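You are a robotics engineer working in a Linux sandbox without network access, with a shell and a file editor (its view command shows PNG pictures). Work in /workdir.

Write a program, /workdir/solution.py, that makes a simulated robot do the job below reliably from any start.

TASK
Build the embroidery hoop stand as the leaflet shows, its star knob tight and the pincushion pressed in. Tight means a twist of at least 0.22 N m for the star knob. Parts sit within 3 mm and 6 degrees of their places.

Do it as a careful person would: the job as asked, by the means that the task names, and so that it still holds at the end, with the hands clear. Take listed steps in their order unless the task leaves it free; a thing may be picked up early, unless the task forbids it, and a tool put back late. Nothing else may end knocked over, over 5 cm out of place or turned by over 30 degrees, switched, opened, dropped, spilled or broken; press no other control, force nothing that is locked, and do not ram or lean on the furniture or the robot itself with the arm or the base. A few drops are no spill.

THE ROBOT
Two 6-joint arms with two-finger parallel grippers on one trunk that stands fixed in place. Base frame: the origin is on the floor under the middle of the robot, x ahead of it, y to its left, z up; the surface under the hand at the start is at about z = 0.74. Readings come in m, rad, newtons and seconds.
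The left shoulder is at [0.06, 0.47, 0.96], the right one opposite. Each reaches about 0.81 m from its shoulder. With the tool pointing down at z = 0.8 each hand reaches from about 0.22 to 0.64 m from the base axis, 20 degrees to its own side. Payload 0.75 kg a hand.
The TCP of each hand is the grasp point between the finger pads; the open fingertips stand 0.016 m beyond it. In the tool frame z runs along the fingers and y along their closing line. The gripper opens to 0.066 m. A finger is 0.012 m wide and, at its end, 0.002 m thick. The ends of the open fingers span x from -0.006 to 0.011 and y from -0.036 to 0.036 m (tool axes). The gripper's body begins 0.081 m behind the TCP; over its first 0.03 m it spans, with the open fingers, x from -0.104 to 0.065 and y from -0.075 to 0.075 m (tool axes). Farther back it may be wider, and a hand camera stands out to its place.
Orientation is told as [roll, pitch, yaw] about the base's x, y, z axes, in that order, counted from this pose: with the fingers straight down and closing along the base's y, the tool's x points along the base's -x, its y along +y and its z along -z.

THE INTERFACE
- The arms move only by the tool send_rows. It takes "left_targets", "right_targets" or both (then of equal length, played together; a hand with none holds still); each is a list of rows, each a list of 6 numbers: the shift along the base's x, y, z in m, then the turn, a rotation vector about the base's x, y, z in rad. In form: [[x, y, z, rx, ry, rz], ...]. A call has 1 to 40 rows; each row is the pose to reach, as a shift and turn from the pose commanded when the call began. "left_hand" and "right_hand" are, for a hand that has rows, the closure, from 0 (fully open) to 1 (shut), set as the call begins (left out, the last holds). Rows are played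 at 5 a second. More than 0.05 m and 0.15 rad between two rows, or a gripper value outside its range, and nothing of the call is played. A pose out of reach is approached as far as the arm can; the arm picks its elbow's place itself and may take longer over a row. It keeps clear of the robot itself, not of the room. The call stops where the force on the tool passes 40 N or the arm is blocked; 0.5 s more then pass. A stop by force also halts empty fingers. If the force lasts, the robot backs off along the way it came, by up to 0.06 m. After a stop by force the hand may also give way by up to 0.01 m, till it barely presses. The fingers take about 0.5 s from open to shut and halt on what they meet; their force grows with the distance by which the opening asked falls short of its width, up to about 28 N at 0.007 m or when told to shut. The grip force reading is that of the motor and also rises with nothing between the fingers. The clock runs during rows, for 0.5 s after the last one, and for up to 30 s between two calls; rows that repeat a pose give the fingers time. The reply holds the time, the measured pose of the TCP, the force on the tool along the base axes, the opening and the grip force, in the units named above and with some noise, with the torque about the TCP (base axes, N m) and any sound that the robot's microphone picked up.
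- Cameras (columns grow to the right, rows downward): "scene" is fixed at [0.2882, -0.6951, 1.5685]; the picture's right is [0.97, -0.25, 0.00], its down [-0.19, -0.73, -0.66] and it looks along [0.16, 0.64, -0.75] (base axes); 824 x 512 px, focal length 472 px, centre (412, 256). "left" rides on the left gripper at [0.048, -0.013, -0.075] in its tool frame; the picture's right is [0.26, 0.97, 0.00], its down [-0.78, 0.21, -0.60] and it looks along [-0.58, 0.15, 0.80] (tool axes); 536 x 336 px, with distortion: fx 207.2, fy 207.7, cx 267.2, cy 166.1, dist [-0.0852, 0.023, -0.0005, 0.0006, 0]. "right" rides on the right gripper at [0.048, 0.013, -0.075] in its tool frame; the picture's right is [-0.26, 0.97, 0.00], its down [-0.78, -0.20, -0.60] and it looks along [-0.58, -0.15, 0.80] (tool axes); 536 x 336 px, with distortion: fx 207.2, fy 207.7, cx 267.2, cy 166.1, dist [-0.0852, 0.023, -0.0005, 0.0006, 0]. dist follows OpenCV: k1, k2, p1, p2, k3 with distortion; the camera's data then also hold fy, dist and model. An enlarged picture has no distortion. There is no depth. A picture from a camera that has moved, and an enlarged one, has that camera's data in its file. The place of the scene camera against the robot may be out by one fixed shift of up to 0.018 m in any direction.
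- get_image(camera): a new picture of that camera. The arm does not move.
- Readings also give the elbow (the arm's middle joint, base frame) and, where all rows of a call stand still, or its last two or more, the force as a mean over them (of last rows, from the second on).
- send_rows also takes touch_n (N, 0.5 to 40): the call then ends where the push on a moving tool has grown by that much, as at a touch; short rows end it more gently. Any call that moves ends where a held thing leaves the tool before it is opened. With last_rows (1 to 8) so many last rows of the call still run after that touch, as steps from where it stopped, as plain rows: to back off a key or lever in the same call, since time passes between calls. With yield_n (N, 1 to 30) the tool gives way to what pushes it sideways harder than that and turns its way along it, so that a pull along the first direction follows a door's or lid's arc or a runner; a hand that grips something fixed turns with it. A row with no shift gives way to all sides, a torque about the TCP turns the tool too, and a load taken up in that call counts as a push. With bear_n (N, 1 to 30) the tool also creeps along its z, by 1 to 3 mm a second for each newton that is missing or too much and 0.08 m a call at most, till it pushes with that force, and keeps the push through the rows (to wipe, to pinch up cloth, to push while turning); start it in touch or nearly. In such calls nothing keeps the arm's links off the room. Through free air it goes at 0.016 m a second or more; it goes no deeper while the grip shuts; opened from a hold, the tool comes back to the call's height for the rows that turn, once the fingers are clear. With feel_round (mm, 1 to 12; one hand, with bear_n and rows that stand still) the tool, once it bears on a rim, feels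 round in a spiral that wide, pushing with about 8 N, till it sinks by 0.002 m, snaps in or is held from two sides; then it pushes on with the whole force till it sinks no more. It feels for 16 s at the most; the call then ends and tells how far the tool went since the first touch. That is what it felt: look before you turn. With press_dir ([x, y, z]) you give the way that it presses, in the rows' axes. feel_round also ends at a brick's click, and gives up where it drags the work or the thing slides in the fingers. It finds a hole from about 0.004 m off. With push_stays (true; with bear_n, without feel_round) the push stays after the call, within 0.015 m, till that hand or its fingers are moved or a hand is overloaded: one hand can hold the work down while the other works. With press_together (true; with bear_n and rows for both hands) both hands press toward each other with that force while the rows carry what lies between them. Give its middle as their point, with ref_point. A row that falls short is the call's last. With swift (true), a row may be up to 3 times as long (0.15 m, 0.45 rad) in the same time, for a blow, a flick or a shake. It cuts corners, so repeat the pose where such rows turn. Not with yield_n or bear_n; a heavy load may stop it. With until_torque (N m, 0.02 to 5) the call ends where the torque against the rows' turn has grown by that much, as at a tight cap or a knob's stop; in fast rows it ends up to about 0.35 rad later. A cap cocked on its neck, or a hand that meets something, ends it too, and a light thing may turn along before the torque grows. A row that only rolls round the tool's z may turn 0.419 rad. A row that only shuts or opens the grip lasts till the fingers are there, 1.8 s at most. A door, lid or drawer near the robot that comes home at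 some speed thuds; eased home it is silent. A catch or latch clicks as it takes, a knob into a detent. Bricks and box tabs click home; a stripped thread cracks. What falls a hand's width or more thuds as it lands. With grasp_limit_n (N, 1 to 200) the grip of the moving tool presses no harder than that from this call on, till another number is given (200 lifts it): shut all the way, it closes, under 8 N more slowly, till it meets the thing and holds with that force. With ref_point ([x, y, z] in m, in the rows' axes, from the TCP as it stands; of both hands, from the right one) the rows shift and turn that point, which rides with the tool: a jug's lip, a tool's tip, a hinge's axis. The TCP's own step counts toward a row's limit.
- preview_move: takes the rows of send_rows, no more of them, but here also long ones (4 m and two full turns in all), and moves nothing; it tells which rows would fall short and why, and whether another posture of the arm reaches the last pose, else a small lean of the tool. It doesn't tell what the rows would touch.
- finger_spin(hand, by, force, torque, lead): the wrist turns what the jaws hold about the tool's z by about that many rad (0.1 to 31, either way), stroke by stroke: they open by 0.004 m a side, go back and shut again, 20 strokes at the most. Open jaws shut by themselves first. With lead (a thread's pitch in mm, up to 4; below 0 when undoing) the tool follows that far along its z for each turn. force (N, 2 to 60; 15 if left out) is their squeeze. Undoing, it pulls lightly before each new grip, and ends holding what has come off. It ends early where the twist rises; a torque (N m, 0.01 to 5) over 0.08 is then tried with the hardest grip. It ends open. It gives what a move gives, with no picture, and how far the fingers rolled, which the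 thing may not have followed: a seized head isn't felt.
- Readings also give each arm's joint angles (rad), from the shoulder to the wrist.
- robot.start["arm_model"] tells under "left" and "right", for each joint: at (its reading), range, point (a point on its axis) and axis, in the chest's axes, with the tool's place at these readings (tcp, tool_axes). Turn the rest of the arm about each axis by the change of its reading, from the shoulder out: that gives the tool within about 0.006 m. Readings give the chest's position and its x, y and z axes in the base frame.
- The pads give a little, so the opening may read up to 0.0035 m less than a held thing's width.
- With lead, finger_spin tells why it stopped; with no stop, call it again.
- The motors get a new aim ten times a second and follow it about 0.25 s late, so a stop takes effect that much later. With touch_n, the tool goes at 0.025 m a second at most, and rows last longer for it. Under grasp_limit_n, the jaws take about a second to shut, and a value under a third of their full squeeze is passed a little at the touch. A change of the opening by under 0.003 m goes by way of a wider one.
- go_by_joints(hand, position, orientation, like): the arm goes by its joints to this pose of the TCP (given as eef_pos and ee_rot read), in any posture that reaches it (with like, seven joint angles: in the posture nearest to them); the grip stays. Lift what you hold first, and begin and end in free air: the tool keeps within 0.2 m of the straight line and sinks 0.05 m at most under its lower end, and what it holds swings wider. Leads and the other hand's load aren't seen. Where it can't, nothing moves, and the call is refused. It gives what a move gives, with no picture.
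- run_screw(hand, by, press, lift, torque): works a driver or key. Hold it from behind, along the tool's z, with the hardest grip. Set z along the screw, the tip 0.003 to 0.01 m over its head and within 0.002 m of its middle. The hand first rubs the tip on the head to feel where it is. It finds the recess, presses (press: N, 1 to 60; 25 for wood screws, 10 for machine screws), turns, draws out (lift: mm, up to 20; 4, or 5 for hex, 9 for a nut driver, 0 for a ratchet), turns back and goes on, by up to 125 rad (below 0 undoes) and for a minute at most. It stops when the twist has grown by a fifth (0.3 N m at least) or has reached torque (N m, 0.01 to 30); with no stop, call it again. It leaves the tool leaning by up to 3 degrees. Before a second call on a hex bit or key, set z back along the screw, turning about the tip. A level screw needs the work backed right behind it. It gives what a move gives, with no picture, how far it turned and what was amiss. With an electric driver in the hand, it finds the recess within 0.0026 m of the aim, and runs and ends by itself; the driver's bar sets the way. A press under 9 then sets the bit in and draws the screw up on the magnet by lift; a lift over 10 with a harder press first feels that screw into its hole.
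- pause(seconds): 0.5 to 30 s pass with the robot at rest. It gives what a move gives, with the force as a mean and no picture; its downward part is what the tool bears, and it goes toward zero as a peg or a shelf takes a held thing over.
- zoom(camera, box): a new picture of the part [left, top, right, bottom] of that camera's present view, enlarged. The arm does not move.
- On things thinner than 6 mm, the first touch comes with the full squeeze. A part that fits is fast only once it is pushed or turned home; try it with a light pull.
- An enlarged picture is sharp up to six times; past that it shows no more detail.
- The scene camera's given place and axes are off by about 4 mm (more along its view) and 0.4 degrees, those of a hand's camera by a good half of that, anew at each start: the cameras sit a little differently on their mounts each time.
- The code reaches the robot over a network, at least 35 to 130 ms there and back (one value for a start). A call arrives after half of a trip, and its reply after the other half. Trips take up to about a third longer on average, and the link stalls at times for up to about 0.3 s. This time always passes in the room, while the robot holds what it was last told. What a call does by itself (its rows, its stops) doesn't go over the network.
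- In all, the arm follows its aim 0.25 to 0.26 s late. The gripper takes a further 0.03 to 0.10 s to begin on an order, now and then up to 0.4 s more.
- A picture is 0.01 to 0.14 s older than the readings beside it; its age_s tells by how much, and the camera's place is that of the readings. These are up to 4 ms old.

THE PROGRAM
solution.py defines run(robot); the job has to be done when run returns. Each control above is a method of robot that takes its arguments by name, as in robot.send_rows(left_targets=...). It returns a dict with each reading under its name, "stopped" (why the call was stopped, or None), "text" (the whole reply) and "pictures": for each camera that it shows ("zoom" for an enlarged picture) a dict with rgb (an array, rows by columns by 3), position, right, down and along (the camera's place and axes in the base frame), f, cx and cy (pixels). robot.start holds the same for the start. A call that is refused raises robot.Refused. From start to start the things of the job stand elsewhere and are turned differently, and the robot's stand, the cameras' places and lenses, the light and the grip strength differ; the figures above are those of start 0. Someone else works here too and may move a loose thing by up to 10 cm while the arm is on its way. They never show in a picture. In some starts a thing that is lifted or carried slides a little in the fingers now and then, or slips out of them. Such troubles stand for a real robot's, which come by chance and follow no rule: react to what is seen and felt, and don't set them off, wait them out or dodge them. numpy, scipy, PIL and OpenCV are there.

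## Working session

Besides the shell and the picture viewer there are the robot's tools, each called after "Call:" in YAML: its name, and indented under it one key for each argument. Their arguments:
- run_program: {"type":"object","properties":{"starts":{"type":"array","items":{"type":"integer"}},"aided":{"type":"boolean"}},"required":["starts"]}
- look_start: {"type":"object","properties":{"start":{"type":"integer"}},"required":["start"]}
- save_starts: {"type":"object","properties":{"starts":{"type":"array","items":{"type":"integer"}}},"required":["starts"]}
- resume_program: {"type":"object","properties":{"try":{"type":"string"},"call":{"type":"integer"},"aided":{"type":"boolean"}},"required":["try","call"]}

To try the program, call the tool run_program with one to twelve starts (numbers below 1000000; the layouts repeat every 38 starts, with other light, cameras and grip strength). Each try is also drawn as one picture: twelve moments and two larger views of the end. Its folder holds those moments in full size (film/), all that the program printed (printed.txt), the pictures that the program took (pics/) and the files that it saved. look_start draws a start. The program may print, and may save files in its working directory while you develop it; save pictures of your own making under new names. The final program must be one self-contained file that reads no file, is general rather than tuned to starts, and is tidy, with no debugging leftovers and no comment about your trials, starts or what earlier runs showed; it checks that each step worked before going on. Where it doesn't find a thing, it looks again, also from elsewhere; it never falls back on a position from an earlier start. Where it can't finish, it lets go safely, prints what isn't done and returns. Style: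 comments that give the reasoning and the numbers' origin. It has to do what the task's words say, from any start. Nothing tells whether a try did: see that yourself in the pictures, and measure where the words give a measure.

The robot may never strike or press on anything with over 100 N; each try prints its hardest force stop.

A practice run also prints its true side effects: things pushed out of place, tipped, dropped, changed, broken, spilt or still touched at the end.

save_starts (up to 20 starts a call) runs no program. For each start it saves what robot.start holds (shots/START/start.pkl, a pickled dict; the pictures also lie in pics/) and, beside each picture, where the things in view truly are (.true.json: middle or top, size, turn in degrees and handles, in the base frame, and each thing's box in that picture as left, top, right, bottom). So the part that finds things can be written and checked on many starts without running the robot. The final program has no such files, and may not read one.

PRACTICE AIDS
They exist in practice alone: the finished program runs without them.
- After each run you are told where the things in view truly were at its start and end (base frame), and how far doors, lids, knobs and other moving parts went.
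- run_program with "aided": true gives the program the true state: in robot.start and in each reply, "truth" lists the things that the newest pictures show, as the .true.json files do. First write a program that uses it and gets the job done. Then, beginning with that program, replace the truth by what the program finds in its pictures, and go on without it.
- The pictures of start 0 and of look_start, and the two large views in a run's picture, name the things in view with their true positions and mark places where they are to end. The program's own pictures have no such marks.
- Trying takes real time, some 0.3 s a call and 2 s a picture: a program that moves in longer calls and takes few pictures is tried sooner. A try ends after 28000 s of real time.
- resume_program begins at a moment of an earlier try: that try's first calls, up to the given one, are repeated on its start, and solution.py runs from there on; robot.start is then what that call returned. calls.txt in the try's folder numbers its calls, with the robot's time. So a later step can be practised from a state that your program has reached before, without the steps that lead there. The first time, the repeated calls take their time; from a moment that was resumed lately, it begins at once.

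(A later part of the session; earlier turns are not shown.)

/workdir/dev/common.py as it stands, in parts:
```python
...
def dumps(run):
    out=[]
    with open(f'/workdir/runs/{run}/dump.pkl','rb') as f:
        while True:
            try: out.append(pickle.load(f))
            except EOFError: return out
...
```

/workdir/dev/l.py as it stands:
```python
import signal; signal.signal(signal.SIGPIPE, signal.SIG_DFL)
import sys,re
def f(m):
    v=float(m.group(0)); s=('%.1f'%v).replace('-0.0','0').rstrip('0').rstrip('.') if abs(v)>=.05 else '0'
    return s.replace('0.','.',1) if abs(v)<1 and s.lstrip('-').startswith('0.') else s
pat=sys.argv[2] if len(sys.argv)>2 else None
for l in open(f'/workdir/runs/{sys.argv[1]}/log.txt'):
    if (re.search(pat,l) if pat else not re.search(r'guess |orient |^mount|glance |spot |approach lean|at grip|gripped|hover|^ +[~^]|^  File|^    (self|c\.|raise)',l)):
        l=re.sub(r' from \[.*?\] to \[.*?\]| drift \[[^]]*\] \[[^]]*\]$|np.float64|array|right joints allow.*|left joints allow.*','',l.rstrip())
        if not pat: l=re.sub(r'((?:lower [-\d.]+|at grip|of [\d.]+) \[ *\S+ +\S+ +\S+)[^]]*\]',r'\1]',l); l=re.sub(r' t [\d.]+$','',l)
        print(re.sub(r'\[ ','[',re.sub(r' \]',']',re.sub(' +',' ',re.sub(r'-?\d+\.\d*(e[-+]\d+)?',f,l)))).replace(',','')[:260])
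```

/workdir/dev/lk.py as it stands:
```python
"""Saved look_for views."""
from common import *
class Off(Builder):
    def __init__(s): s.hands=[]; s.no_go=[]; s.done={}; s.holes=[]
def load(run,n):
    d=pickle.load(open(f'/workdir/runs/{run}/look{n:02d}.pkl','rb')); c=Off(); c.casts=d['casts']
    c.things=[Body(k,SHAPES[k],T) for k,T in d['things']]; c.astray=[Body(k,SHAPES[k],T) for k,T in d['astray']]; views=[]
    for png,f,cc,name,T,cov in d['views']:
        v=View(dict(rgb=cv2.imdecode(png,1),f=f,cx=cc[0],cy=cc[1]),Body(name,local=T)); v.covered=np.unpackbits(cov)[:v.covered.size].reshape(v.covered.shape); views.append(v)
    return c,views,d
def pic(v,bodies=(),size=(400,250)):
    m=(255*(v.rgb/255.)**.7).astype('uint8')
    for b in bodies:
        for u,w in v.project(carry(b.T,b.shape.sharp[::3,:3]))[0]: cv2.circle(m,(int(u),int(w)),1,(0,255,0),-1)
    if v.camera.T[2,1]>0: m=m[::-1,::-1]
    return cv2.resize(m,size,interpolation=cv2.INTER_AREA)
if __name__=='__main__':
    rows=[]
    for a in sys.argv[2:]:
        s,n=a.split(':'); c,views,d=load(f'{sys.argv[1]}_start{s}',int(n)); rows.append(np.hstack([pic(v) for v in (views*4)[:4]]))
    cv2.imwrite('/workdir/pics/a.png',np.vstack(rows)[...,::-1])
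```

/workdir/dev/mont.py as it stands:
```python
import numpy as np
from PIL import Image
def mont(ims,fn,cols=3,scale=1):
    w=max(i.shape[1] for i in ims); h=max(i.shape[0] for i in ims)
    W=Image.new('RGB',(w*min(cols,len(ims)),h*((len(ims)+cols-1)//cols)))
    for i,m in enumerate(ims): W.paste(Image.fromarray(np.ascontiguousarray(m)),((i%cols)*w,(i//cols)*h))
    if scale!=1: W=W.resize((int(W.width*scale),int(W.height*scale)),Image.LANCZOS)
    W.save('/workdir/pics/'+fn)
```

View /workdir/pics/a.png

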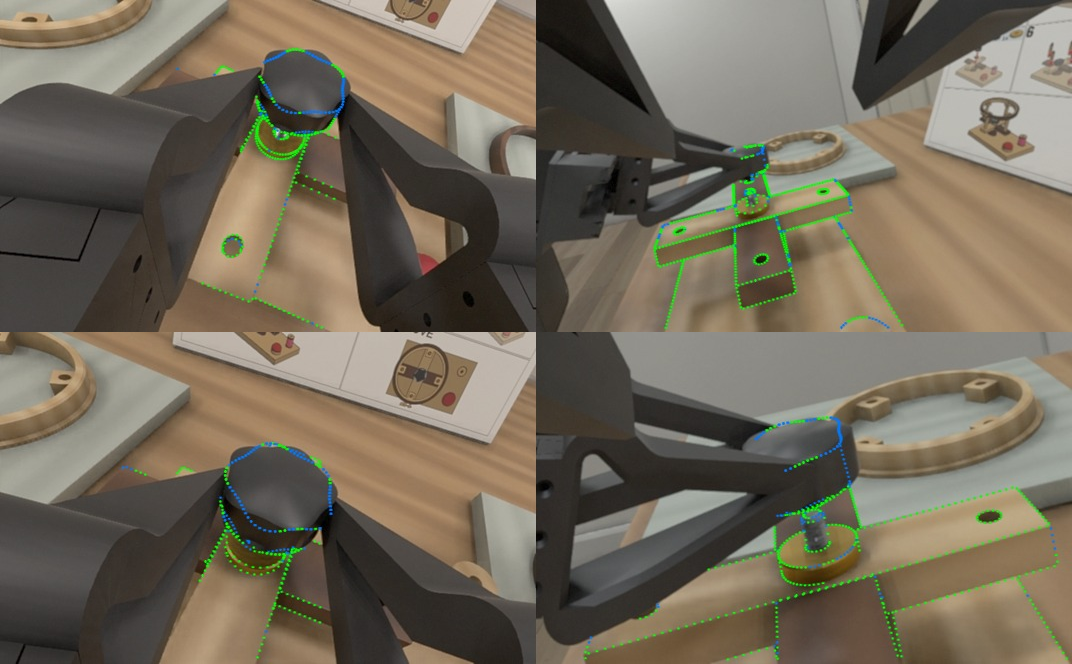

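```bash
cd /workdir; cat src/a_geom.py src/b_shape.py; python dev/l.py 025_start52 . | grep -v "orient\|guess" | grep -B3 -A1 "TROUBLE the right" | head -20 | cut -c1-330
```

```text
import collections
import contextlib
import functools
import itertools

import cv2
import numpy as np
from scipy.spatial import ConvexHull
from scipy.spatial.distance import cdist
from scipy.spatial.transform import Rotation

MM = 1e-3
DEG = np.pi / 180
TABLE_Z = 0.74  # given with the robot
EX, EY, EZ = np.eye(3)


# ---------------------------------------------------------------- poses

def turn(vector):
    return cv2.Rodrigues(np.asarray(vector, float))[0]


def turn_of(R):
    return Rotation.from_matrix(R).as_rotvec()


def pose(R=np.eye(3), at=(0, 0, 0)):
    T = np.eye(4)
    T[:3, :3], T[:3, 3] = R, at
    return T


def upright(at, yaw=0.0):
    return pose(turn(EZ * yaw), at)


def inverse(T):
    return pose(T[:3, :3].T, -T[:3, :3].T @ T[:3, 3])


def carry(T, points):
    """The points as placed by a pose, or by each of a stack of poses."""
    return np.asarray(points) @ T[..., :3, :3].swapaxes(-1, -2) + (T[:, None, :3, 3] if T.ndim > 2 else T[:3, 3])


def shifted(T, by):
    """Either may be a stack."""
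    step = np.zeros(np.shape(by)[:-1] + (4, 4))
    step[..., :3, 3] = by
    return T + step


def nudged(T, twist):
    """T shifted by twist[:3] and turned about its own origin by twist[3:]."""
    return pose(turn(twist[3:]) @ T[:3, :3], T[:3, 3] + twist[:3])


def twist_between(A, B):
    """The twist with nudged(A, twist) == B."""
    return np.r_[B[:3, 3] - A[:3, 3], turn_of(B[:3, :3] @ A[:3, :3].T)]


def length(v):
    return np.linalg.norm(v, axis=-1)


def unit(v):
    return v / np.maximum(length(v), 1e-12)[..., None]


def swing(a, b):
    """The smallest rotation that takes the direction a to the direction b."""
    axis = np.cross(a, b)
    if length(axis) < 1e-9:
        axis = np.cross(a, np.eye(3)[np.argmin(np.abs(a))]) * 1e-9
    return turn(unit(axis) * np.arctan2(length(axis), a @ b))


def tilt_of(T):
    return np.arccos(np.clip(T[2, 2], -1, 1))


def yaw_of(T):
    return np.arctan2(T[1, 0], T[0, 0])


def heading(angle):
    return np.stack([np.cos(angle), np.sin(angle), 0 * angle], -1)


def grid(*axes):
    return np.stack(np.meshgrid(*axes, indexing="ij"), -1).reshape(-1, len(axes))


# ---------------------------------------------------------------- shapes

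class Shape:
    """A solid made of convex pieces (given in mm), with points along its edges.

    The distance function tells what hides what and what would touch what; the
    edge points are what is looked for in the pictures.
    """

    def __init__(self, spacing, rough=0.0):
        self.rough = rough * MM  # how far its real outline strays
        self.spacing = spacing * MM
        self.solids, self.holes, self.paints = [], [], []
        self._sharp, self._round, self._skin = [], [np.zeros((0, 12))], []

    def _between(self, a, b):
        n = max(1, int(length(b - a) / self.spacing + 0.47))
        return a + (b - a) * ((np.arange(n) + 0.5) / n)[:, None]

    def _add(self, distance, paint):
        if paint is None:
            self.holes.append(distance)
        else:
            self.solids.append(distance)
            self.paints.append(paint)
        return self

    def hull(self, corners, paint):
        """The convex hull of the corners; without a paint it is cut away."""
        corners = np.asarray(corners, float) * MM
        hull = ConvexHull(corners)
        planes = hull.equations
        for i, (face, neighbours) in enumerate(zip(hull.simplices, hull.neighbors)):
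            for k, j in enumerate(neighbours):
                if i < j and planes[i, :3] @ planes[j, :3] < 0.99:
                    a, b = corners[np.delete(face, k)]
                    self._sharp += [np.r_[p, unit(b - a)] for p in self._between(a, b)]
        planes = np.unique(planes.round(9), axis=0)
        return self._add(lambda P: (planes[:, :3] @ P.T + planes[:, 3:]).max(0), paint)

    def box(self, x, y, z, paint):
        return self.hull(list(itertools.product(x, y, z)), paint)

    def lathe(self, profile, paint, at=(0, 0), lobes=0.0, smooth=False):
        """A convex, anticlockwise (radius, height) profile turned about a vertical axis.

        lobes is the depth of a five-fold wave in the radius; a smooth profile
        has no corners to be seen.
        """
        profile, lobes = np.asarray(profile, float) * MM, lobes * MM
        centre = np.r_[at, 0] * MM
        ends = np.roll(profile, -1, 0)
        normals = unit(ends - profile)[:, ::-1] * [1, -1]
        real = (profile[:, 0] > 0) | (ends[:, 0] > 0)

        def ring(r, z, angle):
            wave = lobes * np.cos(5 * angle)
            along = (r + wave)[:, None] * heading(angle + np.pi / 2) \
                - (5 * lobes * np.sin(5 * angle))[:, None] * heading(angle)
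            return centre + (r + wave)[:, None] * heading(angle) + z * EZ, unit(along)

        # A curved face shows an edge only where it turns away from the eye. Keep
        # the seams between its facets, with the normals to either side.
        for k in np.flatnonzero(profile[:, 0] > 0):
            angles = np.linspace(0, 2 * np.pi, max(14, int(2 * np.pi * profile[k, 0] / self.spacing)), endpoint=False)
            if smooth:
                sides = [nr * heading(angles) + nz * EZ for nr, nz in normals[[k - 1, k]]]
                self._round.append(np.hstack([*ring(*profile[k], angles), *sides]))
            else:
                self._sharp += list(np.hstack(ring(*profile[k], angles)))
        seams = np.arange(72) * 5 * DEG
        for a, b in zip(profile[real], ends[real]):
            dr, dz = unit(b - a)
            for r, z in self._between(a, b) if abs(dz) > 1e-6 else []:
                sides = [unit(np.cross(ring(r, z, angle)[1], dr * heading(angle) + dz * EZ))
                         for angle in (seams - 2.5 * DEG, seams + 2.5 * DEG)]
                self._round.append(np.hstack([ring(r, z, seams)[0], dr * heading(seams) + dz * EZ, *sides]))
        normals, offsets = normals[real], (normals * profile).sum(1)[real, None]

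        def distance(P):
            x, y = P[:, 0] - centre[0], P[:, 1] - centre[1]
            r = np.sqrt(x * x + y * y) - (lobes * np.cos(5 * np.arctan2(y, x)) if lobes else 0)
            return (normals[:, :1] * r + normals[:, 1:] * P[:, 2] - offsets).max(0)

        return self._add(distance, paint)

    def rod(self, r, z0, z1, paint, at=(0, 0), bore=0.0, bevel=(0, 0)):
        """A cylinder or tube, with bevels at its lower and upper outer edge."""
        low = [(r - bevel[0], z0), (r, z0 + bevel[0])] if bevel[0] else [(r, z0)]
        high = [(r, z1 - bevel[1]), (r - bevel[1], z1)] if bevel[1] else [(r, z1)]
        return self.lathe([(bore, z0)] + low + high + [(bore, z1)], paint, at)

    def distance(self, P):
        """Signed distance of points from the surface (a lower bound near corners)."""
        d = np.min([solid(P) for solid in self.solids], 0)
        for hole in self.holes:
            d = np.maximum(d, -hole(P))
        return d

    def done(self):
        """Drop the edges that are buried or cut away, by probing all round each."""
        sharp = np.array(self._sharp)
        P, along = sharp[:, :3], sharp[:, 3:]
        u = unit(np.cross(along, [0.31, 0.52, 0.79]))
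        angle = (np.arange(24) + 0.5) * 15 * DEG
        probes = np.cos(angle)[:, None, None] * u + np.sin(angle)[:, None, None] * np.cross(along, u)
        free = self.distance((P + 0.15 * MM * probes).reshape(-1, 3)).reshape(24, -1) > 0
        count = free.sum(0)
        keep = (count > 2) & (count < 22) & (np.abs(count - 12) > 1)
        self.sharp = np.hstack([P, along, unit((probes * free[..., None]).sum(0))])[keep]
        seams = np.vstack(self._round)
        out = unit(seams[:, 6:9] + seams[:, 9:])
        keep = (self.distance(seams[:, :3] + 0.1 * MM * out) > 0) \
            & (self.distance(seams[:, :3] - 0.1 * MM * out) < 0)
        self.seams = np.hstack([seams[:, :6], out, seams[:, 6:]])[keep]
        points = np.vstack([self.sharp[:, :3], self.seams[:, :3]])
        self.low, self.high = points.min(0), points.max(0)
        self.centre = (self.low + self.high) / 2
        self.radius = length(points - self.centre).max()
        points = points[np.argsort(-length(points - self.centre))]  # so that thinning keeps the corners
        self.points, self.few = (points[np.unique((points / (cell * MM)).round(), axis=0, return_index=True)[1]]
                                 for cell in (4, 11))
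        return self

    def sketch(self):
        """A few edge points with their tangents; and, for upright and overturned, the paint
        that shows most, with 32 points within that and 32 just round the shape."""
        rng = np.random.default_rng(0)
        lines = np.vstack([self.sharp[:, :6], rng.permutation(self.seams[:, :6])[::24]])
        gap = 3 * MM + 0.03 * self.radius
        points = rng.uniform(self.low - gap * np.array([2, 2, 0]), self.high + gap * np.array([2, 2, 0]), (6000, 3))
        distance = self.distance(points)
        inside, around = points[distance < -1.2 * MM], points[(distance > gap) & (distance < 2 * gap)]
        paints = np.array(self.paints)[np.argmin([solid(inside) for solid in self.solids], 0)]
        uppermost = [max(self.paints, key=lambda paint: height[paints == paint].sum())
                     for height in (inside[:, 2], self.high[2] - inside[:, 2])]
        spots = np.array([np.vstack([inside[paints == paint][:32], around[:32]]) for paint in uppermost])
        return lines[np.linspace(0, len(lines) - 1, 64).astype(int)], uppermost, spots

    def edges(self, eye):
        """Rows of (point, tangent, outward, is outline) for the edges that face the eye."""
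        to_eye = unit(eye - self.sharp[:, :3]) * 0.2 * MM
        facing = self.distance(self.sharp[:, :3] + to_eye) > 0
        outline = self.distance(self.sharp[:, :3] - to_eye) > 0
        to_eye = eye - self.seams[:, :3]
        limb = (to_eye * self.seams[:, 9:12]).sum(1) * (to_eye * self.seams[:, 12:]).sum(1) < 0
        return np.vstack([np.c_[self.sharp, outline][facing], np.c_[self.seams[limb, :9], np.ones(limb.sum())]])

    def hides(self, P, eye, margin=0.0):
        """Which of the points are hidden from the eye by this shape grown by margin."""
        way, far = unit(eye - P), length(eye - P)
        slope = np.where(np.abs(way) < 1e-9, 1e-9, way)
        a, b = (self.low - margin - P) / slope, (self.high + margin - P) / slope
        t = np.maximum(np.minimum(a, b).max(1), 0.3 * MM)
        end = np.minimum(np.maximum(a, b).min(1), far - 20 * MM)
        hidden = np.zeros(len(P), bool)
        live = np.flatnonzero(t < end)
        for step in range(40):
            if not len(live):
                break
            d = self.distance(P[live] + t[live, None] * way[live]) - margin
            hidden[live[d < 0]] = True
            t[live] += np.maximum(d, (0.5 + 0.15 * step) * MM)
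            live = live[(d >= 0) & (t[live] < end[live])]
        return hidden


class Body:
    """Something with a pose in its parent's frame, or in the room's if it has none."""

    def __init__(self, name, shape=None, local=np.eye(4), parent=None, margin=0.0):
        self.name, self.shape, self.local, self.parent = name, shape, local, parent
        self.home = local  # where on its parent it was put
        self.margin = margin  # how much larger than its shape it may look
        self.plain = 0.56  # true matches bear out 0.6 to 0.8 of the edges, false ones up to 0.5

    @property
    def T(self):
        return self.local if self.parent is None else self.parent.T @ self.local

    @property
    def centre(self):
        return carry(self.T, self.shape.centre)

    @property
    def points(self):
        return carry(self.T, self.shape.points)

    def chain(self):
        return [self] + (self.parent.chain() if self.parent else [])

    def attach(self, parent, T=None):
        """Let it ride on another body, or on none, from where it is or from the pose T."""
        T = self.T if T is None else T
        self.parent = parent
        self.home = self.local = T if parent is None else inverse(parent.T) @ T

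    def distance(self, P):
        return self.shape.distance(carry(inverse(self.T), P))


 LOOK 17 truth [([.4 .1 .8] 90)] base diff [([5.4 -1.5 2])]
 look_for leg [.6 .4 .8] .2 5 None
 TOLD right hand out of reach approached as far as the arm can: row 2 (row 2: joint 5 at its end (1 is at the shoulder); short by 0 m and .1 rad) | 
TROUBLE the right arm does not get there t 1849.8
 LOOK 18 truth [([.4 .1 .8] 90)] base diff [([5.4 -1.5 2])]
--
 LOOK 26 truth [([.4 .1 .8] 90)] base diff [([5.4 -1.5 2])]
 look_for leg [.6 .4 .8] .2 5 None
 TOLD right hand out of reach approached as far as the arm can: row 2 (row 2: joint 5 at its end (1 is at the shoulder); short by 0 m and .1 rad) | 
TROUBLE the right arm does not get there t 2265
 LOOK 27 truth [([.4 .1 .8] 90)] base diff [([5.4 -1.5 2])]
--
 look_for leg [.4 .4 .8] .2 5 None
 LOOK 35 truth [([.4 .1 .8] 90)] base diff [([5.4 -1.5 2])]
 look_for leg [.6 .4 .8] .2 5 None
TROUBLE the right arm does not get there t 2684.1
 LOOK 36 truth [([.4 .1 .8] 90)] base diff [([5.4 -1.5 2])]
```

```bash
cd /workdir; cat src/d_vision.py
```

```text
# ---------------------------------------------------------------- fitting shapes to pictures

FAINT = 0.02  # grain and noise have slopes of about 0.01 a pixel, real edges of 0.03 and more


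def camera_pose(picture):
    axes = np.column_stack([picture["right"], picture["down"], picture["along"]])
    u, _, vt = np.linalg.svd(axes)
    return pose(u @ vt, picture["position"])


def sample(image, uv):
    """Bilinear values at (rows, columns, 2) places; pixel centres lie at half numbers."""
    uv = (uv - 0.5).astype(np.float32)
    return cv2.remap(image, uv[..., 0], uv[..., 1], cv2.INTER_LINEAR, borderMode=cv2.BORDER_CONSTANT)


class View:
    """An enlarged (so undistorted) picture and the camera body that took it."""

    # Log brightness and two log colour ratios. The ratios count more, as shadows
    # and wood grain hardly change them.
    CHANNELS = np.array([[1 / 3, 1 / 3, 1 / 3], [1.3, -1.3, 0], [0, 1.0, -1.0]], np.float32)

    def __init__(self, picture, camera):
        self.rgb, self.camera = picture["rgb"], camera
        self.f, self.c = picture["f"], np.array([picture["cx"], picture["cy"]])
        self.size = np.array(self.rgb.shape[1::-1])
        self.image = cv2.transform(np.log(self.rgb.astype(np.float32) + 30), self.CHANNELS)
        self.covered = np.zeros(self.rgb.shape[:2], np.uint8)  # where the robot is in the way
        self._fields = []

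    @functools.lru_cache(12)
    def slopes(self, level):
        """The picture's gradient across and down, at 1 / 2**level of its size."""
        w, h = self.size >> level
        image = cv2.resize(self.image[:h << level, :w << level], (w, h), interpolation=cv2.INTER_AREA)
        image = cv2.GaussianBlur(image, (0, 0), 0.6 if level else 0.9)
        return [cv2.Sobel(image, -1, dx, 1 - dx, scale=1 / 8) for dx in (1, 0)]

    def field(self, level):
        """Edge directions (as doubled angles), smeared over about 2**level pixels."""
        if not self._fields:
            gx, gy = self.slopes(0)
            power = (gx * gx + gy * gy).sum(2, keepdims=True)
            doubled = np.dstack([(gx * gx - gy * gy).sum(2), 2 * (gx * gy).sum(2)])
            self._fields.append(doubled * power / (power ** 2 + FAINT ** 4))
            self._fields[0][self.covered > 0] = 0
        while len(self._fields) <= level:
            w, h = self.size >> len(self._fields)
            blurred = cv2.GaussianBlur(self._fields[-1], (0, 0), 1.4)[:2 * h, :2 * w]
            self._fields.append(1.6 * cv2.resize(blurred, (w, h), interpolation=cv2.INTER_AREA))
        return self._fields[level]

    def agreement(self, uv, normal, blur):
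        """How well edges with these normals agree with the picture within blur pixels of uv."""
        level = int(np.clip(np.log2(blur) + 0.5, 0, 5))
        found = sample(self.field(level), uv / 2 ** level)
        nx, ny = normal[..., 0], normal[..., 1]
        return np.clip(found[..., 0] * (nx * nx - ny * ny) + found[..., 1] * 2 * nx * ny, -0.3, 1)

    @property
    def eye(self):
        return self.camera.T[:3, 3]

    def project(self, P):
        Q = carry(inverse(self.camera.T), P)
        depth = np.maximum(Q[..., 2], 1 * MM)
        return self.c + self.f * Q[..., :2] / depth[..., None], depth

    def holds(self, uv):
        inside = np.clip(uv, 3, self.size - 3)
        return (uv == inside).all(-1) & (self.covered[inside[..., 1].astype(int), inside[..., 0].astype(int)] == 0)

    def cover(self, points):
        """Disregard the part of the picture that the points span."""
        uv, depth = self.project(points)
        uv = uv[depth > 5 * MM].clip(-1e4, 1e4).astype(np.int32)
        if len(uv) > 2:
            outline = cv2.convexHull(uv)
            cv2.fillConvexPoly(self.covered, outline, 1)
            cv2.polylines(self.covered, [outline], True, 1, 14)


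def hidden_from(eye, P, blockers):
    hidden = np.zeros(len(P), bool)
    sights = unit(P - eye)
    for body in blockers:
        back = inverse(body.T)
        to_body = body.centre - eye
        near = to_body @ to_body - (sights @ to_body) ** 2 < (body.shape.radius + body.margin) ** 2
        live = np.flatnonzero(near & ~hidden)
        if len(live):
            hidden[live] = body.shape.hides(carry(back, P[live]), carry(back, eye), body.margin)
    return hidden


class Trace:
    """The visible edge points of one body in one view, and the edges found near them."""

    def __init__(self, view, body, blockers):
        self.view, self.body = view, body
        T = body.T
        eye = carry(inverse(T), view.eye)
        edges = body.shape.edges(eye)
        edges = edges[view.holds(view.project(carry(T, edges[:, :3]))[0])]
        starts = edges[:, :3] + 0.2 * MM * edges[:, 6:9]
        blockers = [b for b in blockers if b is not body and b is not view.camera.parent]
        self.edges = edges[~body.shape.hides(starts, eye) & ~hidden_from(view.eye, carry(T, starts), blockers)]
        self.locate()

    def locate(self):
        view, T = self.view, self.body.T
        self.uv, depth = view.project(carry(T, self.edges[:, :3]))
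        along = view.project(carry(T, self.edges[:, :3] + 0.1 * MM * self.edges[:, 3:6]))[0] - self.uv
        self.normal = unit(along)[:, ::-1] * [1, -1]
        self.scale = view.f / depth
        # Points closer together than 6 px tell nothing new, and inner creases
        # are fainter and less sharply placed than outlines.
        spacing = length(along) * self.body.shape.spacing / (0.1 * MM)
        self.share = np.minimum(spacing / 6, 1) * np.where(self.edges[:, 9] > 0, 1, 0.4)

    def look(self, reach):
        """Find the edges in the picture within reach (m) across each point."""
        view = self.view
        self.locate()
        self.reach = np.maximum(reach * self.scale, 2.5)
        level = int(np.clip(np.log2(np.median(self.reach) / 5), 0, 3))
        n = min(int(self.reach.max()) >> level, 16) + 2
        steps = np.arange(-n, n + 1)
        places = self.uv[:, None] / 2 ** level + steps[:, None] * self.normal[:, None]
        gx, gy = (sample(g, places) for g in view.slopes(level))
        nx, ny = self.normal.T[..., None, None]
        slope = length(gx * nx + gy * ny)
        before, here, after = slope[:, :-2], slope[:, 1:-1], slope[:, 2:]
        clear = np.maximum(here - 1.2 * length(gx * ny - gy * nx)[:, 1:-1], 0)
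        peak = (here > before) & (here >= after)
        # Sharpening leaves faint echoes beside a strong edge.
        floor = np.maximum(FAINT, 0.35 * clear.max(1, keepdims=True))
        self.strength = peak * clear ** 2 / (clear ** 2 + floor ** 2)
        fine = 0.5 * (after - before) / np.maximum(2 * here - before - after, 1e-9)
        self.offset = (steps[1:-1] + np.clip(fine, -0.5, 0.5)) * 2 ** level

    def match(self, tightness):
        """Points in the room, their distance (px) from the likeliest edge, and its credit."""
        P = carry(self.body.T, self.edges[:, :3])
        moved = ((self.view.project(P)[0] - self.uv) * self.normal).sum(1)
        gap = self.offset - moved[:, None]
        width = np.maximum(self.reach * tightness, 1 + self.body.shape.rough * self.scale)[:, None]
        credit = self.strength * np.exp(-0.5 * (gap / width) ** 2)
        best = np.arange(len(P)), credit.argmax(1)
        return P, gap[best], credit[best]

    def pull(self, P):
        """How a shift of each point in the room moves it across its edge (px per m)."""
        C = self.view.camera.T
        Q = carry(inverse(C), P)
        inward = -(self.normal * Q[:, :2]).sum(1) / Q[:, 2]
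        return (np.c_[self.normal, inward] * (self.view.f / Q[:, 2:])) @ C[:3, :3].T


def spread(shift, tilt, yaw=None, height=None):
    """Standard deviations (mm, degrees) of a pose as a twist."""
    return np.r_[np.array([shift, shift, shift if height is None else height]) * MM,
                 np.array([tilt, tilt, tilt if yaw is None else yaw]) * DEG]


def lying(shift, yaw):
    """The spread of something that can only slide on what it lies on."""
    return spread(shift, 0.03, yaw, 0.05)


class Fit:
    """Moves the free bodies until the seen bodies' edges lie on those in the pictures.

    free maps each body that may move (a part, a hand, a camera) to the spread of
    its pose, in its parent's axes; reaches are the search widths (mm), coarse to
    fine. Afterwards support() tells how well each body was borne out.
    """

    def __init__(self, views, seen, free, blockers=(), reaches=(5, 2.5, 1.2, 0.6), priors=None):
        self.free = free
        self.priors = {body: body.local for body in free} | (priors or {})
        self.slot = {body: list(range(6 * i, 6 * i + 6)) for i, body in enumerate(free)}
        for i, reach in enumerate(reaches):
            if i == 0 or i == len(reaches) - 2:
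                traces = [Trace(view, body, blockers) for view in views for body in seen]
                self.traces = [trace for trace in traces if len(trace.edges) > 3]
            for trace in self.traces:
                trace.look(reach * MM)
            for tightness in (0.7, 0.45, 0.3) if free else ():
                self._step(tightness)

    def _step(self, tightness):
        stiffness = 1 / np.concatenate(list(self.free.values())) ** 2
        self.information = np.diag(stiffness)
        drive = stiffness * np.concatenate([twist_between(b.local, self.priors[b]) for b in self.free])
        for trace in self.traces:
            P, gap, credit = trace.match(tightness)
            pull = trace.pull(P)
            columns, J = [], [np.zeros((len(P), 0))]
            seen, seeing = trace.body.chain(), trace.view.camera.chain()
            for body in self.free:
                sign = (body in seen) - (body in seeing)
                if sign:
                    axes = sign * (body.parent.T[:3, :3] if body.parent else np.eye(3))
                    columns += self.slot[body]
                    J += [pull @ axes, np.cross(P - body.T[:3, 3], pull) @ axes]
            J = np.hstack(J)
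            # An edge is good to 0.4 px and a model to 0.1 mm, and neighbours err alike,
            # so about six points count as one measurement.
            variance = 6 * (0.4 ** 2 + (0.1 * MM * trace.scale) ** 2 + (0.15 * trace.reach * tightness) ** 2)
            weight = trace.share * credit / variance
            self.information[np.ix_(columns, columns)] += J.T @ (J * weight[:, None])
            drive[columns] += J.T @ (gap * weight)
        step = np.linalg.solve(self.information, drive)
        for body in self.free:
            body.local = nudged(body.local, step[self.slot[body]])

    def support(self, *bodies, view=None):
        """(share of the bodies' visible edges that was found, how many points are visible)."""
        found = total = 0.0
        for trace in self.traces:
            if trace.body in bodies and view in (None, trace.view):
                found += trace.share @ trace.match(0.6)[2]
                total += trace.share.sum()
        return found / max(total, 1.0), total

    def covariance(self, body):
        return np.linalg.inv(self.information)[np.ix_(self.slot[body], self.slot[body])]


def search(views, seen, body, sigma, blockers=(), blurs=(3, 3, 1.5, 1.5, 0.8)):
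    """Move one body to where the seen edges agree best with the pictures.

    Fit only finds the nearest agreement; this tries poses all over the spread
    sigma and breeds the best of them, looking ever more sharply (blurs, mm).
    """
    axes = body.parent.T[:3, :3] if body.parent else np.eye(3)
    groups = []
    for view, other in itertools.product(views, seen):
        sign = (body in other.chain()) - (body in view.camera.chain())
        trace = Trace(view, other, blockers) if sign else None
        if trace and len(trace.edges) > 3:
            every = len(trace.edges) // 120 + 1
            P = carry(other.T, trace.edges[::every, :3])
            motions = [np.broadcast_to(a, P.shape) for a in axes.T] + [np.cross(a, P - body.T[:3, 3]) for a in axes.T]
            uv = trace.uv[::every]
            J = np.array([(view.project(P + sign * 1e-5 * m)[0] - uv).ravel() * 1e5 for m in motions])
            groups.append((view, uv, J, trace.normal[::every], trace.share[::every] * every, np.median(trace.scale)))
    if not groups:
        return
    total = sum(group[4].sum() for group in groups)
    rng = np.random.default_rng(0)
    tries = rng.normal(size=(2500, 6)) * rng.uniform(0, 1.3, (2500, 1))
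    for blur in blurs:
        merit = sum(view.agreement(uv + (tries * sigma @ J).reshape(len(tries), -1, 2), normal, blur * MM * scale)
                    @ share for view, uv, J, normal, share, scale in groups) / total
        best = tries[np.argsort(0.003 * (tries ** 2).sum(1) - merit)[:40]]
        a, b, c = rng.integers(len(best), size=(3, 800))
        size = rng.uniform(0, 0.6, (800, 1))
        tries = np.vstack([best, best[a] + size * (best[b] - best[c] + 0.15 * blur * rng.normal(size=(800, 6)))])
    body.local = nudged(body.local, best[0] * sigma)
```

```bash
cd /workdir/dev; cat common.py | head -40; cat devlib.py; cat t.py; python - <<'E'
from common import *
np.set_printoptions(precision=2,suppress=True,linewidth=200)
D=[d for d in dumps('025_start52') if d[0]=='sent']
for i,d in enumerate(D):
    if np.abs(d[2]-d[3]).max()>.12:
        print(i,d[1],'cmd',d[2],'q',d[3],'ang',d[4]); 
        for e in D[i-2:i]: print('   prev',e[1],e[2],e[3])
E
```

```text
import pickle,sys,time,inspect,glob,os
for f in sorted(glob.glob('/workdir/src/*.py')): exec(compile(open(f).read().replace('#D ',''),f,'exec'))
from mont import mont; from draw import draw
np.set_printoptions(precision=2,suppress=True,linewidth=200)
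KIND={'hoop stand base':'base','round column':'column','dark cross arm':'dark arm','pale cross arm':'pale arm','thick washer':'washer','rose cotton spool':'spool','lugged inner hoop':'inner hoop','dark outer hoop':'outer hoop','hoop leg':'leg','star knob':'knob','pincushion':'pincushion','hoop parts board':'board','leg parts board':'board'}
def true_body(t):
    T=upright([t['centre'][0],t['centre'][1],t['foot_top_z'][0]],t['yaw']*DEG)
    if t['name']=='dark outer hoop': T=T@upright([0,-5.5*MM,0],np.pi)
    return Body(KIND[t['name']],SHAPES[KIND[t['name']]],T)
def log(*a):
    if '-v' in sys.argv: print(*a)
def show(*a): pass
def dump(*a): pass
def told(r): return ''
def report(*a): pass
Cell.tell=report
def dumps(run):
    out=[]
    with open(f'/workdir/runs/{run}/dump.pkl','rb') as f:
        while True:
            try: out.append(pickle.load(f))
            except EOFError: return out
def keep_look(*a): pass
import pickle, time, traceback
np.set_printoptions(precision=2, suppress=True, linewidth=200)
LOG=open('log.txt','a')
def log(*a): print(*a,file=LOG,flush=True)
NSHOW=[0]
def show(fit,views,label):
    ims=[]
    for view in views:
        m=(255*(view.rgb/255.)**.7).astype('uint8')
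        for t in fit.traces:
            if t.view is not view: continue
            P,gap,cr=t.match(0.6); uv=view.project(P)[0]; k=max(1,int(1/max(np.median(t.share)*1.5,.1)))
            for (u,v),c in list(zip(uv,cr))[::k]: cv2.circle(m,(int((u-.5)*16),int((v-.5)*16)),10,(0,255,0) if c>.4 else (0,120,255),-1,cv2.LINE_AA,4)
        if view.camera.T[2,1]>0: m=m[::-1,::-1]
        ims.append(cv2.resize(m,(536,332)))
    if len(ims)>2: ims+=[0*ims[0]]*(len(ims)%2); m=np.vstack([np.hstack(ims[i:i+2]) for i in range(0,len(ims),2)])
    else: m=np.hstack(ims)
    NSHOW[0]+=1; cv2.imwrite('v%03d.jpg'%NSHOW[0],m[...,::-1],[cv2.IMWRITE_JPEG_QUALITY,92]); print('v%d'%NSHOW[0],end='',file=LOG)
KIND={'hoop stand base':'base','round column':'column','dark cross arm':'dark arm','pale cross arm':'pale arm','thick washer':'washer','rose cotton spool':'spool','lugged inner hoop':'inner hoop','dark outer hoop':'outer hoop','hoop leg':'leg','star knob':'knob','pincushion':'pincushion','hoop parts board':'board','leg parts board':'board'}
def true_body(t):
    T=upright([t['centre'][0],t['centre'][1],t['foot_top_z'][0]],t['yaw']*DEG)
    if t['name']=='dark outer hoop': T=T@upright([0,-5.5*MM,0],np.pi)
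    return Body(KIND[t['name']],SHAPES[KIND[t['name']]],T)
def dump(*a):
    with open('dump.pkl','ab') as f: pickle.dump(a,f)
import re
SEEN=collections.Counter()
def told(r):
    s=' | '.join(l for l in r['text'].splitlines() if not l.startswith(('left_','right_','chest','time_s'))); k=re.sub(r'[-\d.]+|left|right','',s); SEEN[k]+=1
    return s if SEEN[k]<5 else ''
TRUTH={}
class Spy:
    def __init__(s,r): s.r=r; s.n=0; s.calls=0; s.t=0; s.limit=1e9
    def __getattr__(s,k):
        if k not in ('send_rows','go_by_joints','finger_spin','pause','get_image'): return getattr(s.r,k)
        def f(**a):
            if s.t>s.limit: s.limit+=60; raise Lost('out of dev time')
            s.calls+=1; r=getattr(s.r,k)(**a); s.t=r.get('time_s',s.t); return r
        return f
    def zoom(s,**k):
        r=s.r.zoom(**k); s.n+=1; s.calls+=1; tr=[t for t in r.get('truth') or [] if t['name'] in KIND]
        for t in tr:
            if set(t)-{'name','centre','size','yaw','tilt','foot_top_z','box'} and SEEN[t['name']]<2: SEEN[t['name']]+=1; log('TRUTH',t)
        LAST['log']=LAST.get('log',[])[-6:]+[tr]; LAST['truth']=list({(t['name'],*np.round(np.array(t['centre'])/.004)):t for x in LAST['log'] for t in x}.values())
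        dump('truth',s.calls,s.t,[(t['name'],t['centre'],t['yaw'],t['tilt']) for t in tr])
        for t in tr: TRUTH[t['name'],round(t['centre'][1]/.03) if t['name']=='hoop leg' else 0]=t
        return r
def tell(c,what,hand,seat): log('     '+what,(c.offset(hand.held,seat)/spread(1,1))[:3],'F',hand.reply[hand.name+'_wrist_force'],'w %.1f'%(hand.width/MM),'t',hand.reply['time_s'])
Cell.tell=tell
def report(c,views):
    log('brink',c.brink*1000,'views',len(views),'missing',c.missing(),'t',c.hands[1].reply['time_s'],time.strftime('%T'))
    if not TRUTH: return log('; '.join('%s %.2f %s %.0f'%(b.name,b.merit,(b.centre/MM).round(),tilt_of(b.T)/DEG) for b in c.things))
    near=lambda b,m: min([t for t in TRUTH.values() if KIND[t['name']]==b.name],key=lambda t:length((b.centre-m-t['centre'])[:2]))
    m=(c.things[0].centre-near(c.things[0],0)['centre'])*[1,1,0]
    A=np.array([b.centre for b in c.things]); B=np.array([near(b,m)['centre'] for b in c.things]); a,b=A@[1,1j,0],B@[1,1j,0]
    rot=(b[0]-b[1])/(a[0]-a[1]); e=(a-a[:2].mean())*rot/abs(rot)-(b-b[:2].mean()); E=np.c_[e.real,e.imag,(A-B)[:,2]*[x.name!='board' for x in c.things]]
    log('STOCK','; '.join('%s %.2f'%(b.name,b.merit)+' %s tilt %.0f/%d'%((e/MM).round(),tilt_of(b.T)/DEG,near(b,m)['tilt']) for b,e in zip(c.things,E) if b.merit<SURE or length(e)>3*MM or abs(tilt_of(b.T)/DEG-near(b,m)['tilt'])>2))
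import fcntl,ctypes,gc,os,resource
@contextlib.contextmanager
def slot(n=3):
    while True:
        for i in range(n):
            f=open('/tmp/slot%d_%d'%(os.getuid(),i),'w')
            try: fcntl.flock(f,fcntl.LOCK_EX|fcntl.LOCK_NB)
            except OSError: f.close(); continue
            try: yield
            finally: View.slopes.cache_clear(); gc.collect(); ctypes.CDLL('libc.so.6').malloc_trim(0); f.close()
            return
        os.system('sleep 3')
def verdict(c):
    for h in c.hands: c.unblock_scene(h,c.base.points)
    tr=c.robot.r.get_image(camera='scene').get('truth')
    if not tr: return
    tr=[t for t in tr if t['name'] in KIND]; b=[t for t in tr if KIND[t['name']]=='base'][0]; B=inverse(upright((*b['centre'][:2],0),b['yaw']*DEG)); out=[]
    want={'column':(*POST,782),'dark arm':(*POST,807),'pale arm':(*POST,807),'washer':(*POST,817),'spool':(*PIN,784),'pincushion':(*SOCKET,776),'knob':(*POST,830),'leg':(*POST,849),'inner hoop':(*POST,892),'outer hoop':(-35,-5.5,894)}
    for t in tr:
        k=KIND[t['name']]
        if k not in want: continue
        e=carry(B,t['centre'])/MM-want[k]
        if k=='leg': e=min((e-60*heading(a*np.pi/2) for a in range(4)),key=length)
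        st=360/FOLDS.get(k,1e6); y=(t['yaw']-b['yaw']-{'pale arm':90,'outer hoop':180}.get(k,0)+st/2)%st-st/2
        out.append('%s %.1f%s'%(k[:5],length(e),' yaw %.0f tilt %.0f'%(y,t['tilt']) if abs(y)>1.5 or t['tilt']>1 else '')+' BAD'*int(length(e)>3.4 or abs(y)>5))
    log('VERDICT',len(out),'; '.join(out))
NLOOK=[0]; LAST={}
def keep_look(c,name,views,centre,radius,top):
    NLOOK[0]+=1
    pickle.dump(dict(name=name,centre=centre,radius=radius,top=top,casts=c.casts,things=[(b.name,b.T) for b in c.standing()],astray=[(b.name,b.T) for b in c.astray],truth=LAST.get('truth'),
      views=[(cv2.imencode('.png',v.rgb)[1],v.f,v.c,v.camera.name,v.camera.T,np.packbits(v.covered>0)) for v in views]),open('look%02d.pkl'%NLOOK[0],'wb'))
    tr=[t for t in LAST.get('truth') or [] if KIND[t['name']]==name and all(length(b.centre-t['centre'])>.03 for b in c.all(name))]
    log('  LOOK',NLOOK[0],'truth',[(t['centre'],t['tilt']) for t in tr][-2:],'base diff',[(c.all('base')[0].centre-t['centre'])*1000 for t in LAST.get('truth') or [] if KIND[t['name']]=='base' and c.all('base')][-1:])
from dry import *
def mk(st):
    r=Dry(st); r.width=0; c=B(r); r.hands=c.hands; c.story=[]; c.things=bodies(st); c.fence(); c.mark_leg_board()
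    c.brink=np.array([min(min(b.points[:,0].min() for b in c.things)-.003,np.mean([b.centre[0] for b in c.all('board')])-.19),0]); return c
if __name__=='__main__':
  for st in (3,7):
    c=mk(st); p=c.all('pincushion')[0]; b=c.all('base')[0]
    print(st,p.T[:3,3]*1000,'easel',c.no_go[0].points[:,0].min(),[ (t['name'],t['centre'],t['size']) for t in truth(st) if t['name'] not in KIND])
    print(c.options(p)[0].min(0)); b.local=shifted(b.T,[-.15,0,0]); print(c.options(p)[0].min(0)); c.no_go=[]; print(c.options(p)[0].min(0)); print(c.options(p,roughly=True)[0].min(0))
  c=mk(7); a=c.all('dark arm')[0]; print(a.T[:3,3]*1000,yaw_of(a.T)/DEG,[(o.name,round(gaps(a.shape,a.T[None],o)[0]/MM)) for o in c.things if gaps(a.shape,a.T[None],o)[0]<.05]); print(c.options(a)[0].min(),c.options(a,roughly=True)[0].min()); print(c.plan_shove(a)[2]*1000)
  c=mk(1); a=c.all('pale arm')[0]; print(a.T[:3,3]*1000,yaw_of(a.T)/DEG,[(o.name,round(gaps(a.shape,a.T[None],o)[0]/MM)) for o in c.things if gaps(a.shape,a.T[None],o)[0]<.05]); print(c.options(a)[0].min(),c.options(a,roughly=True)[0].min()); print(c.plan_shove(a)[2]*1000,c.brink)
542 right cmd [-0.03  0.88  0.77  0.11  1.94 -2.78] q [ 0.12  0.77  0.6   0.07  2.19 -2.11] ang [ 0.12  0.77  0.6   0.07  2.19 -2.12]
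   prev right [ 1.23 -0.11  2.18 -0.56  1.27  2.15] [ 1.24 -0.1   2.19 -0.55  1.27  2.14]
   prev right [ 0.18  0.72  0.63  0.04  2.19 -1.9 ] [ 0.18  0.73  0.65  0.03  2.17 -1.9 ]
613 right cmd [-0.03  0.88  0.77  0.11  1.94 -2.78] q [ 0.11  0.77  0.61  0.07  2.19 -2.17] ang [ 0.11  0.77  0.61  0.07  2.19 -2.17]
   prev right [ 1.23 -0.11  2.18 -0.56  1.27  2.15] [ 1.23 -0.1   2.19 -0.56  1.27  2.15]
   prev right [ 0.18  0.72  0.63  0.04  2.19 -1.9 ] [ 0.18  0.72  0.66  0.03  2.17 -1.89]
684 right cmd [-0.03  0.88  0.77  0.11  1.94 -2.78] q [ 0.14  0.76  0.61  0.05  2.19 -2.06] ang [ 0.14  0.76  0.61  0.05  2.19 -2.06]
   prev right [ 1.23 -0.11  2.18 -0.56  1.27  2.15] [ 1.24 -0.11  2.19 -0.56  1.27  2.15]
   prev right [ 0.18  0.72  0.63  0.04  2.19 -1.9 ] [ 0.19  0.73  0.65  0.03  2.18 -1.9 ]
```

```bash
cd /workdir/dev; ls ../runs/025_start*/look*.pkl | wc -l; python lk.py 025 52:10 41:8 50:6 43:4; python - <<'E'
from lk import *
c,views,d=load('025_start52',10); print(d['centre'],d['radius'],d['top'],[(t['name'],t['centre'],t['yaw'],t['tilt']) for t in d['truth']][:20]); print([(b.name,b.centre) for b in c.things+c.astray])
E
```

```text
138
[0.38 0.08 0.86] 0.07609772228646444 0.8627066094077576 [('hoop stand base', [0.404, 0.075, 0.785], 163.0, 0), ('round column', [0.439, 0.066, 0.782], 159.0, 180), ('dark cross arm', [0.438, 0.065, 0.807], 160.0, 0), ('pale cross arm', [0.438, 0.065, 0.807], -110.0, 0), ('thick washer', [0.438, 0.065, 0.817], -122.0, 0), ('rose cotton spool', [0.314, 0.059, 0.784], 124.0, 0), ('lugged inner hoop', [0.614, 0.381, 0.764], -59.0, 0), ('dark outer hoop', [0.574, -0.236, 0.763], -12.0, 0), ('hoop leg', [0.422, 0.102, 0.821], -80.0, 90), ('hoop leg', [0.494, 0.044, 0.849], -142.0, 0), ('hoop leg', [0.486, -0.186, 0.763], 162.0, 90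), ('hoop leg', [0.458, 0.121, 0.849], -95.0, 0), ('star knob', [0.438, 0.065, 0.83], -23.0, 0), ('pincushion', [0.337, 0.135, 0.776], -25.0, 0), ('hoop parts board', [0.495, 0.305, 0.748], -90.0, 0)]
[('board', array([ 0.5 , -0.25,  0.75])), ('base', array([0.41, 0.07, 0.79])), ('outer hoop', array([ 0.58, -0.24,  0.76])), ('inner hoop', array([0.62, 0.38, 0.76])), ('pincushion', array([0.34, 0.13, 0.78])), ('spool', array([0.32, 0.06, 0.78])), ('leg', array([0.5 , 0.04, 0.85])), ('leg', array([0.46, 0.12, 0.85])), ('washer', array([0.44, 0.06, 0.82])), ('board', array([0.5 , 0.3 , 0.75])), ('dark arm', array([0.44, 0.06, 0.81])), ('peg', array([ 0.38, -0.22,  0.76])), ('peg', array([ 0.38, -0.34,  0.76])), ('column', array([0.44, 0.06, 0.78])), ('pale arm', array([0.44, 0.06, 0.81])), ('knob', array([0.44, 0.06, 0.83])), ('leg', array([ 0.49, -0.19,  0.76])), ('leg', array([0.38, 0.08, 0.96]))]
```

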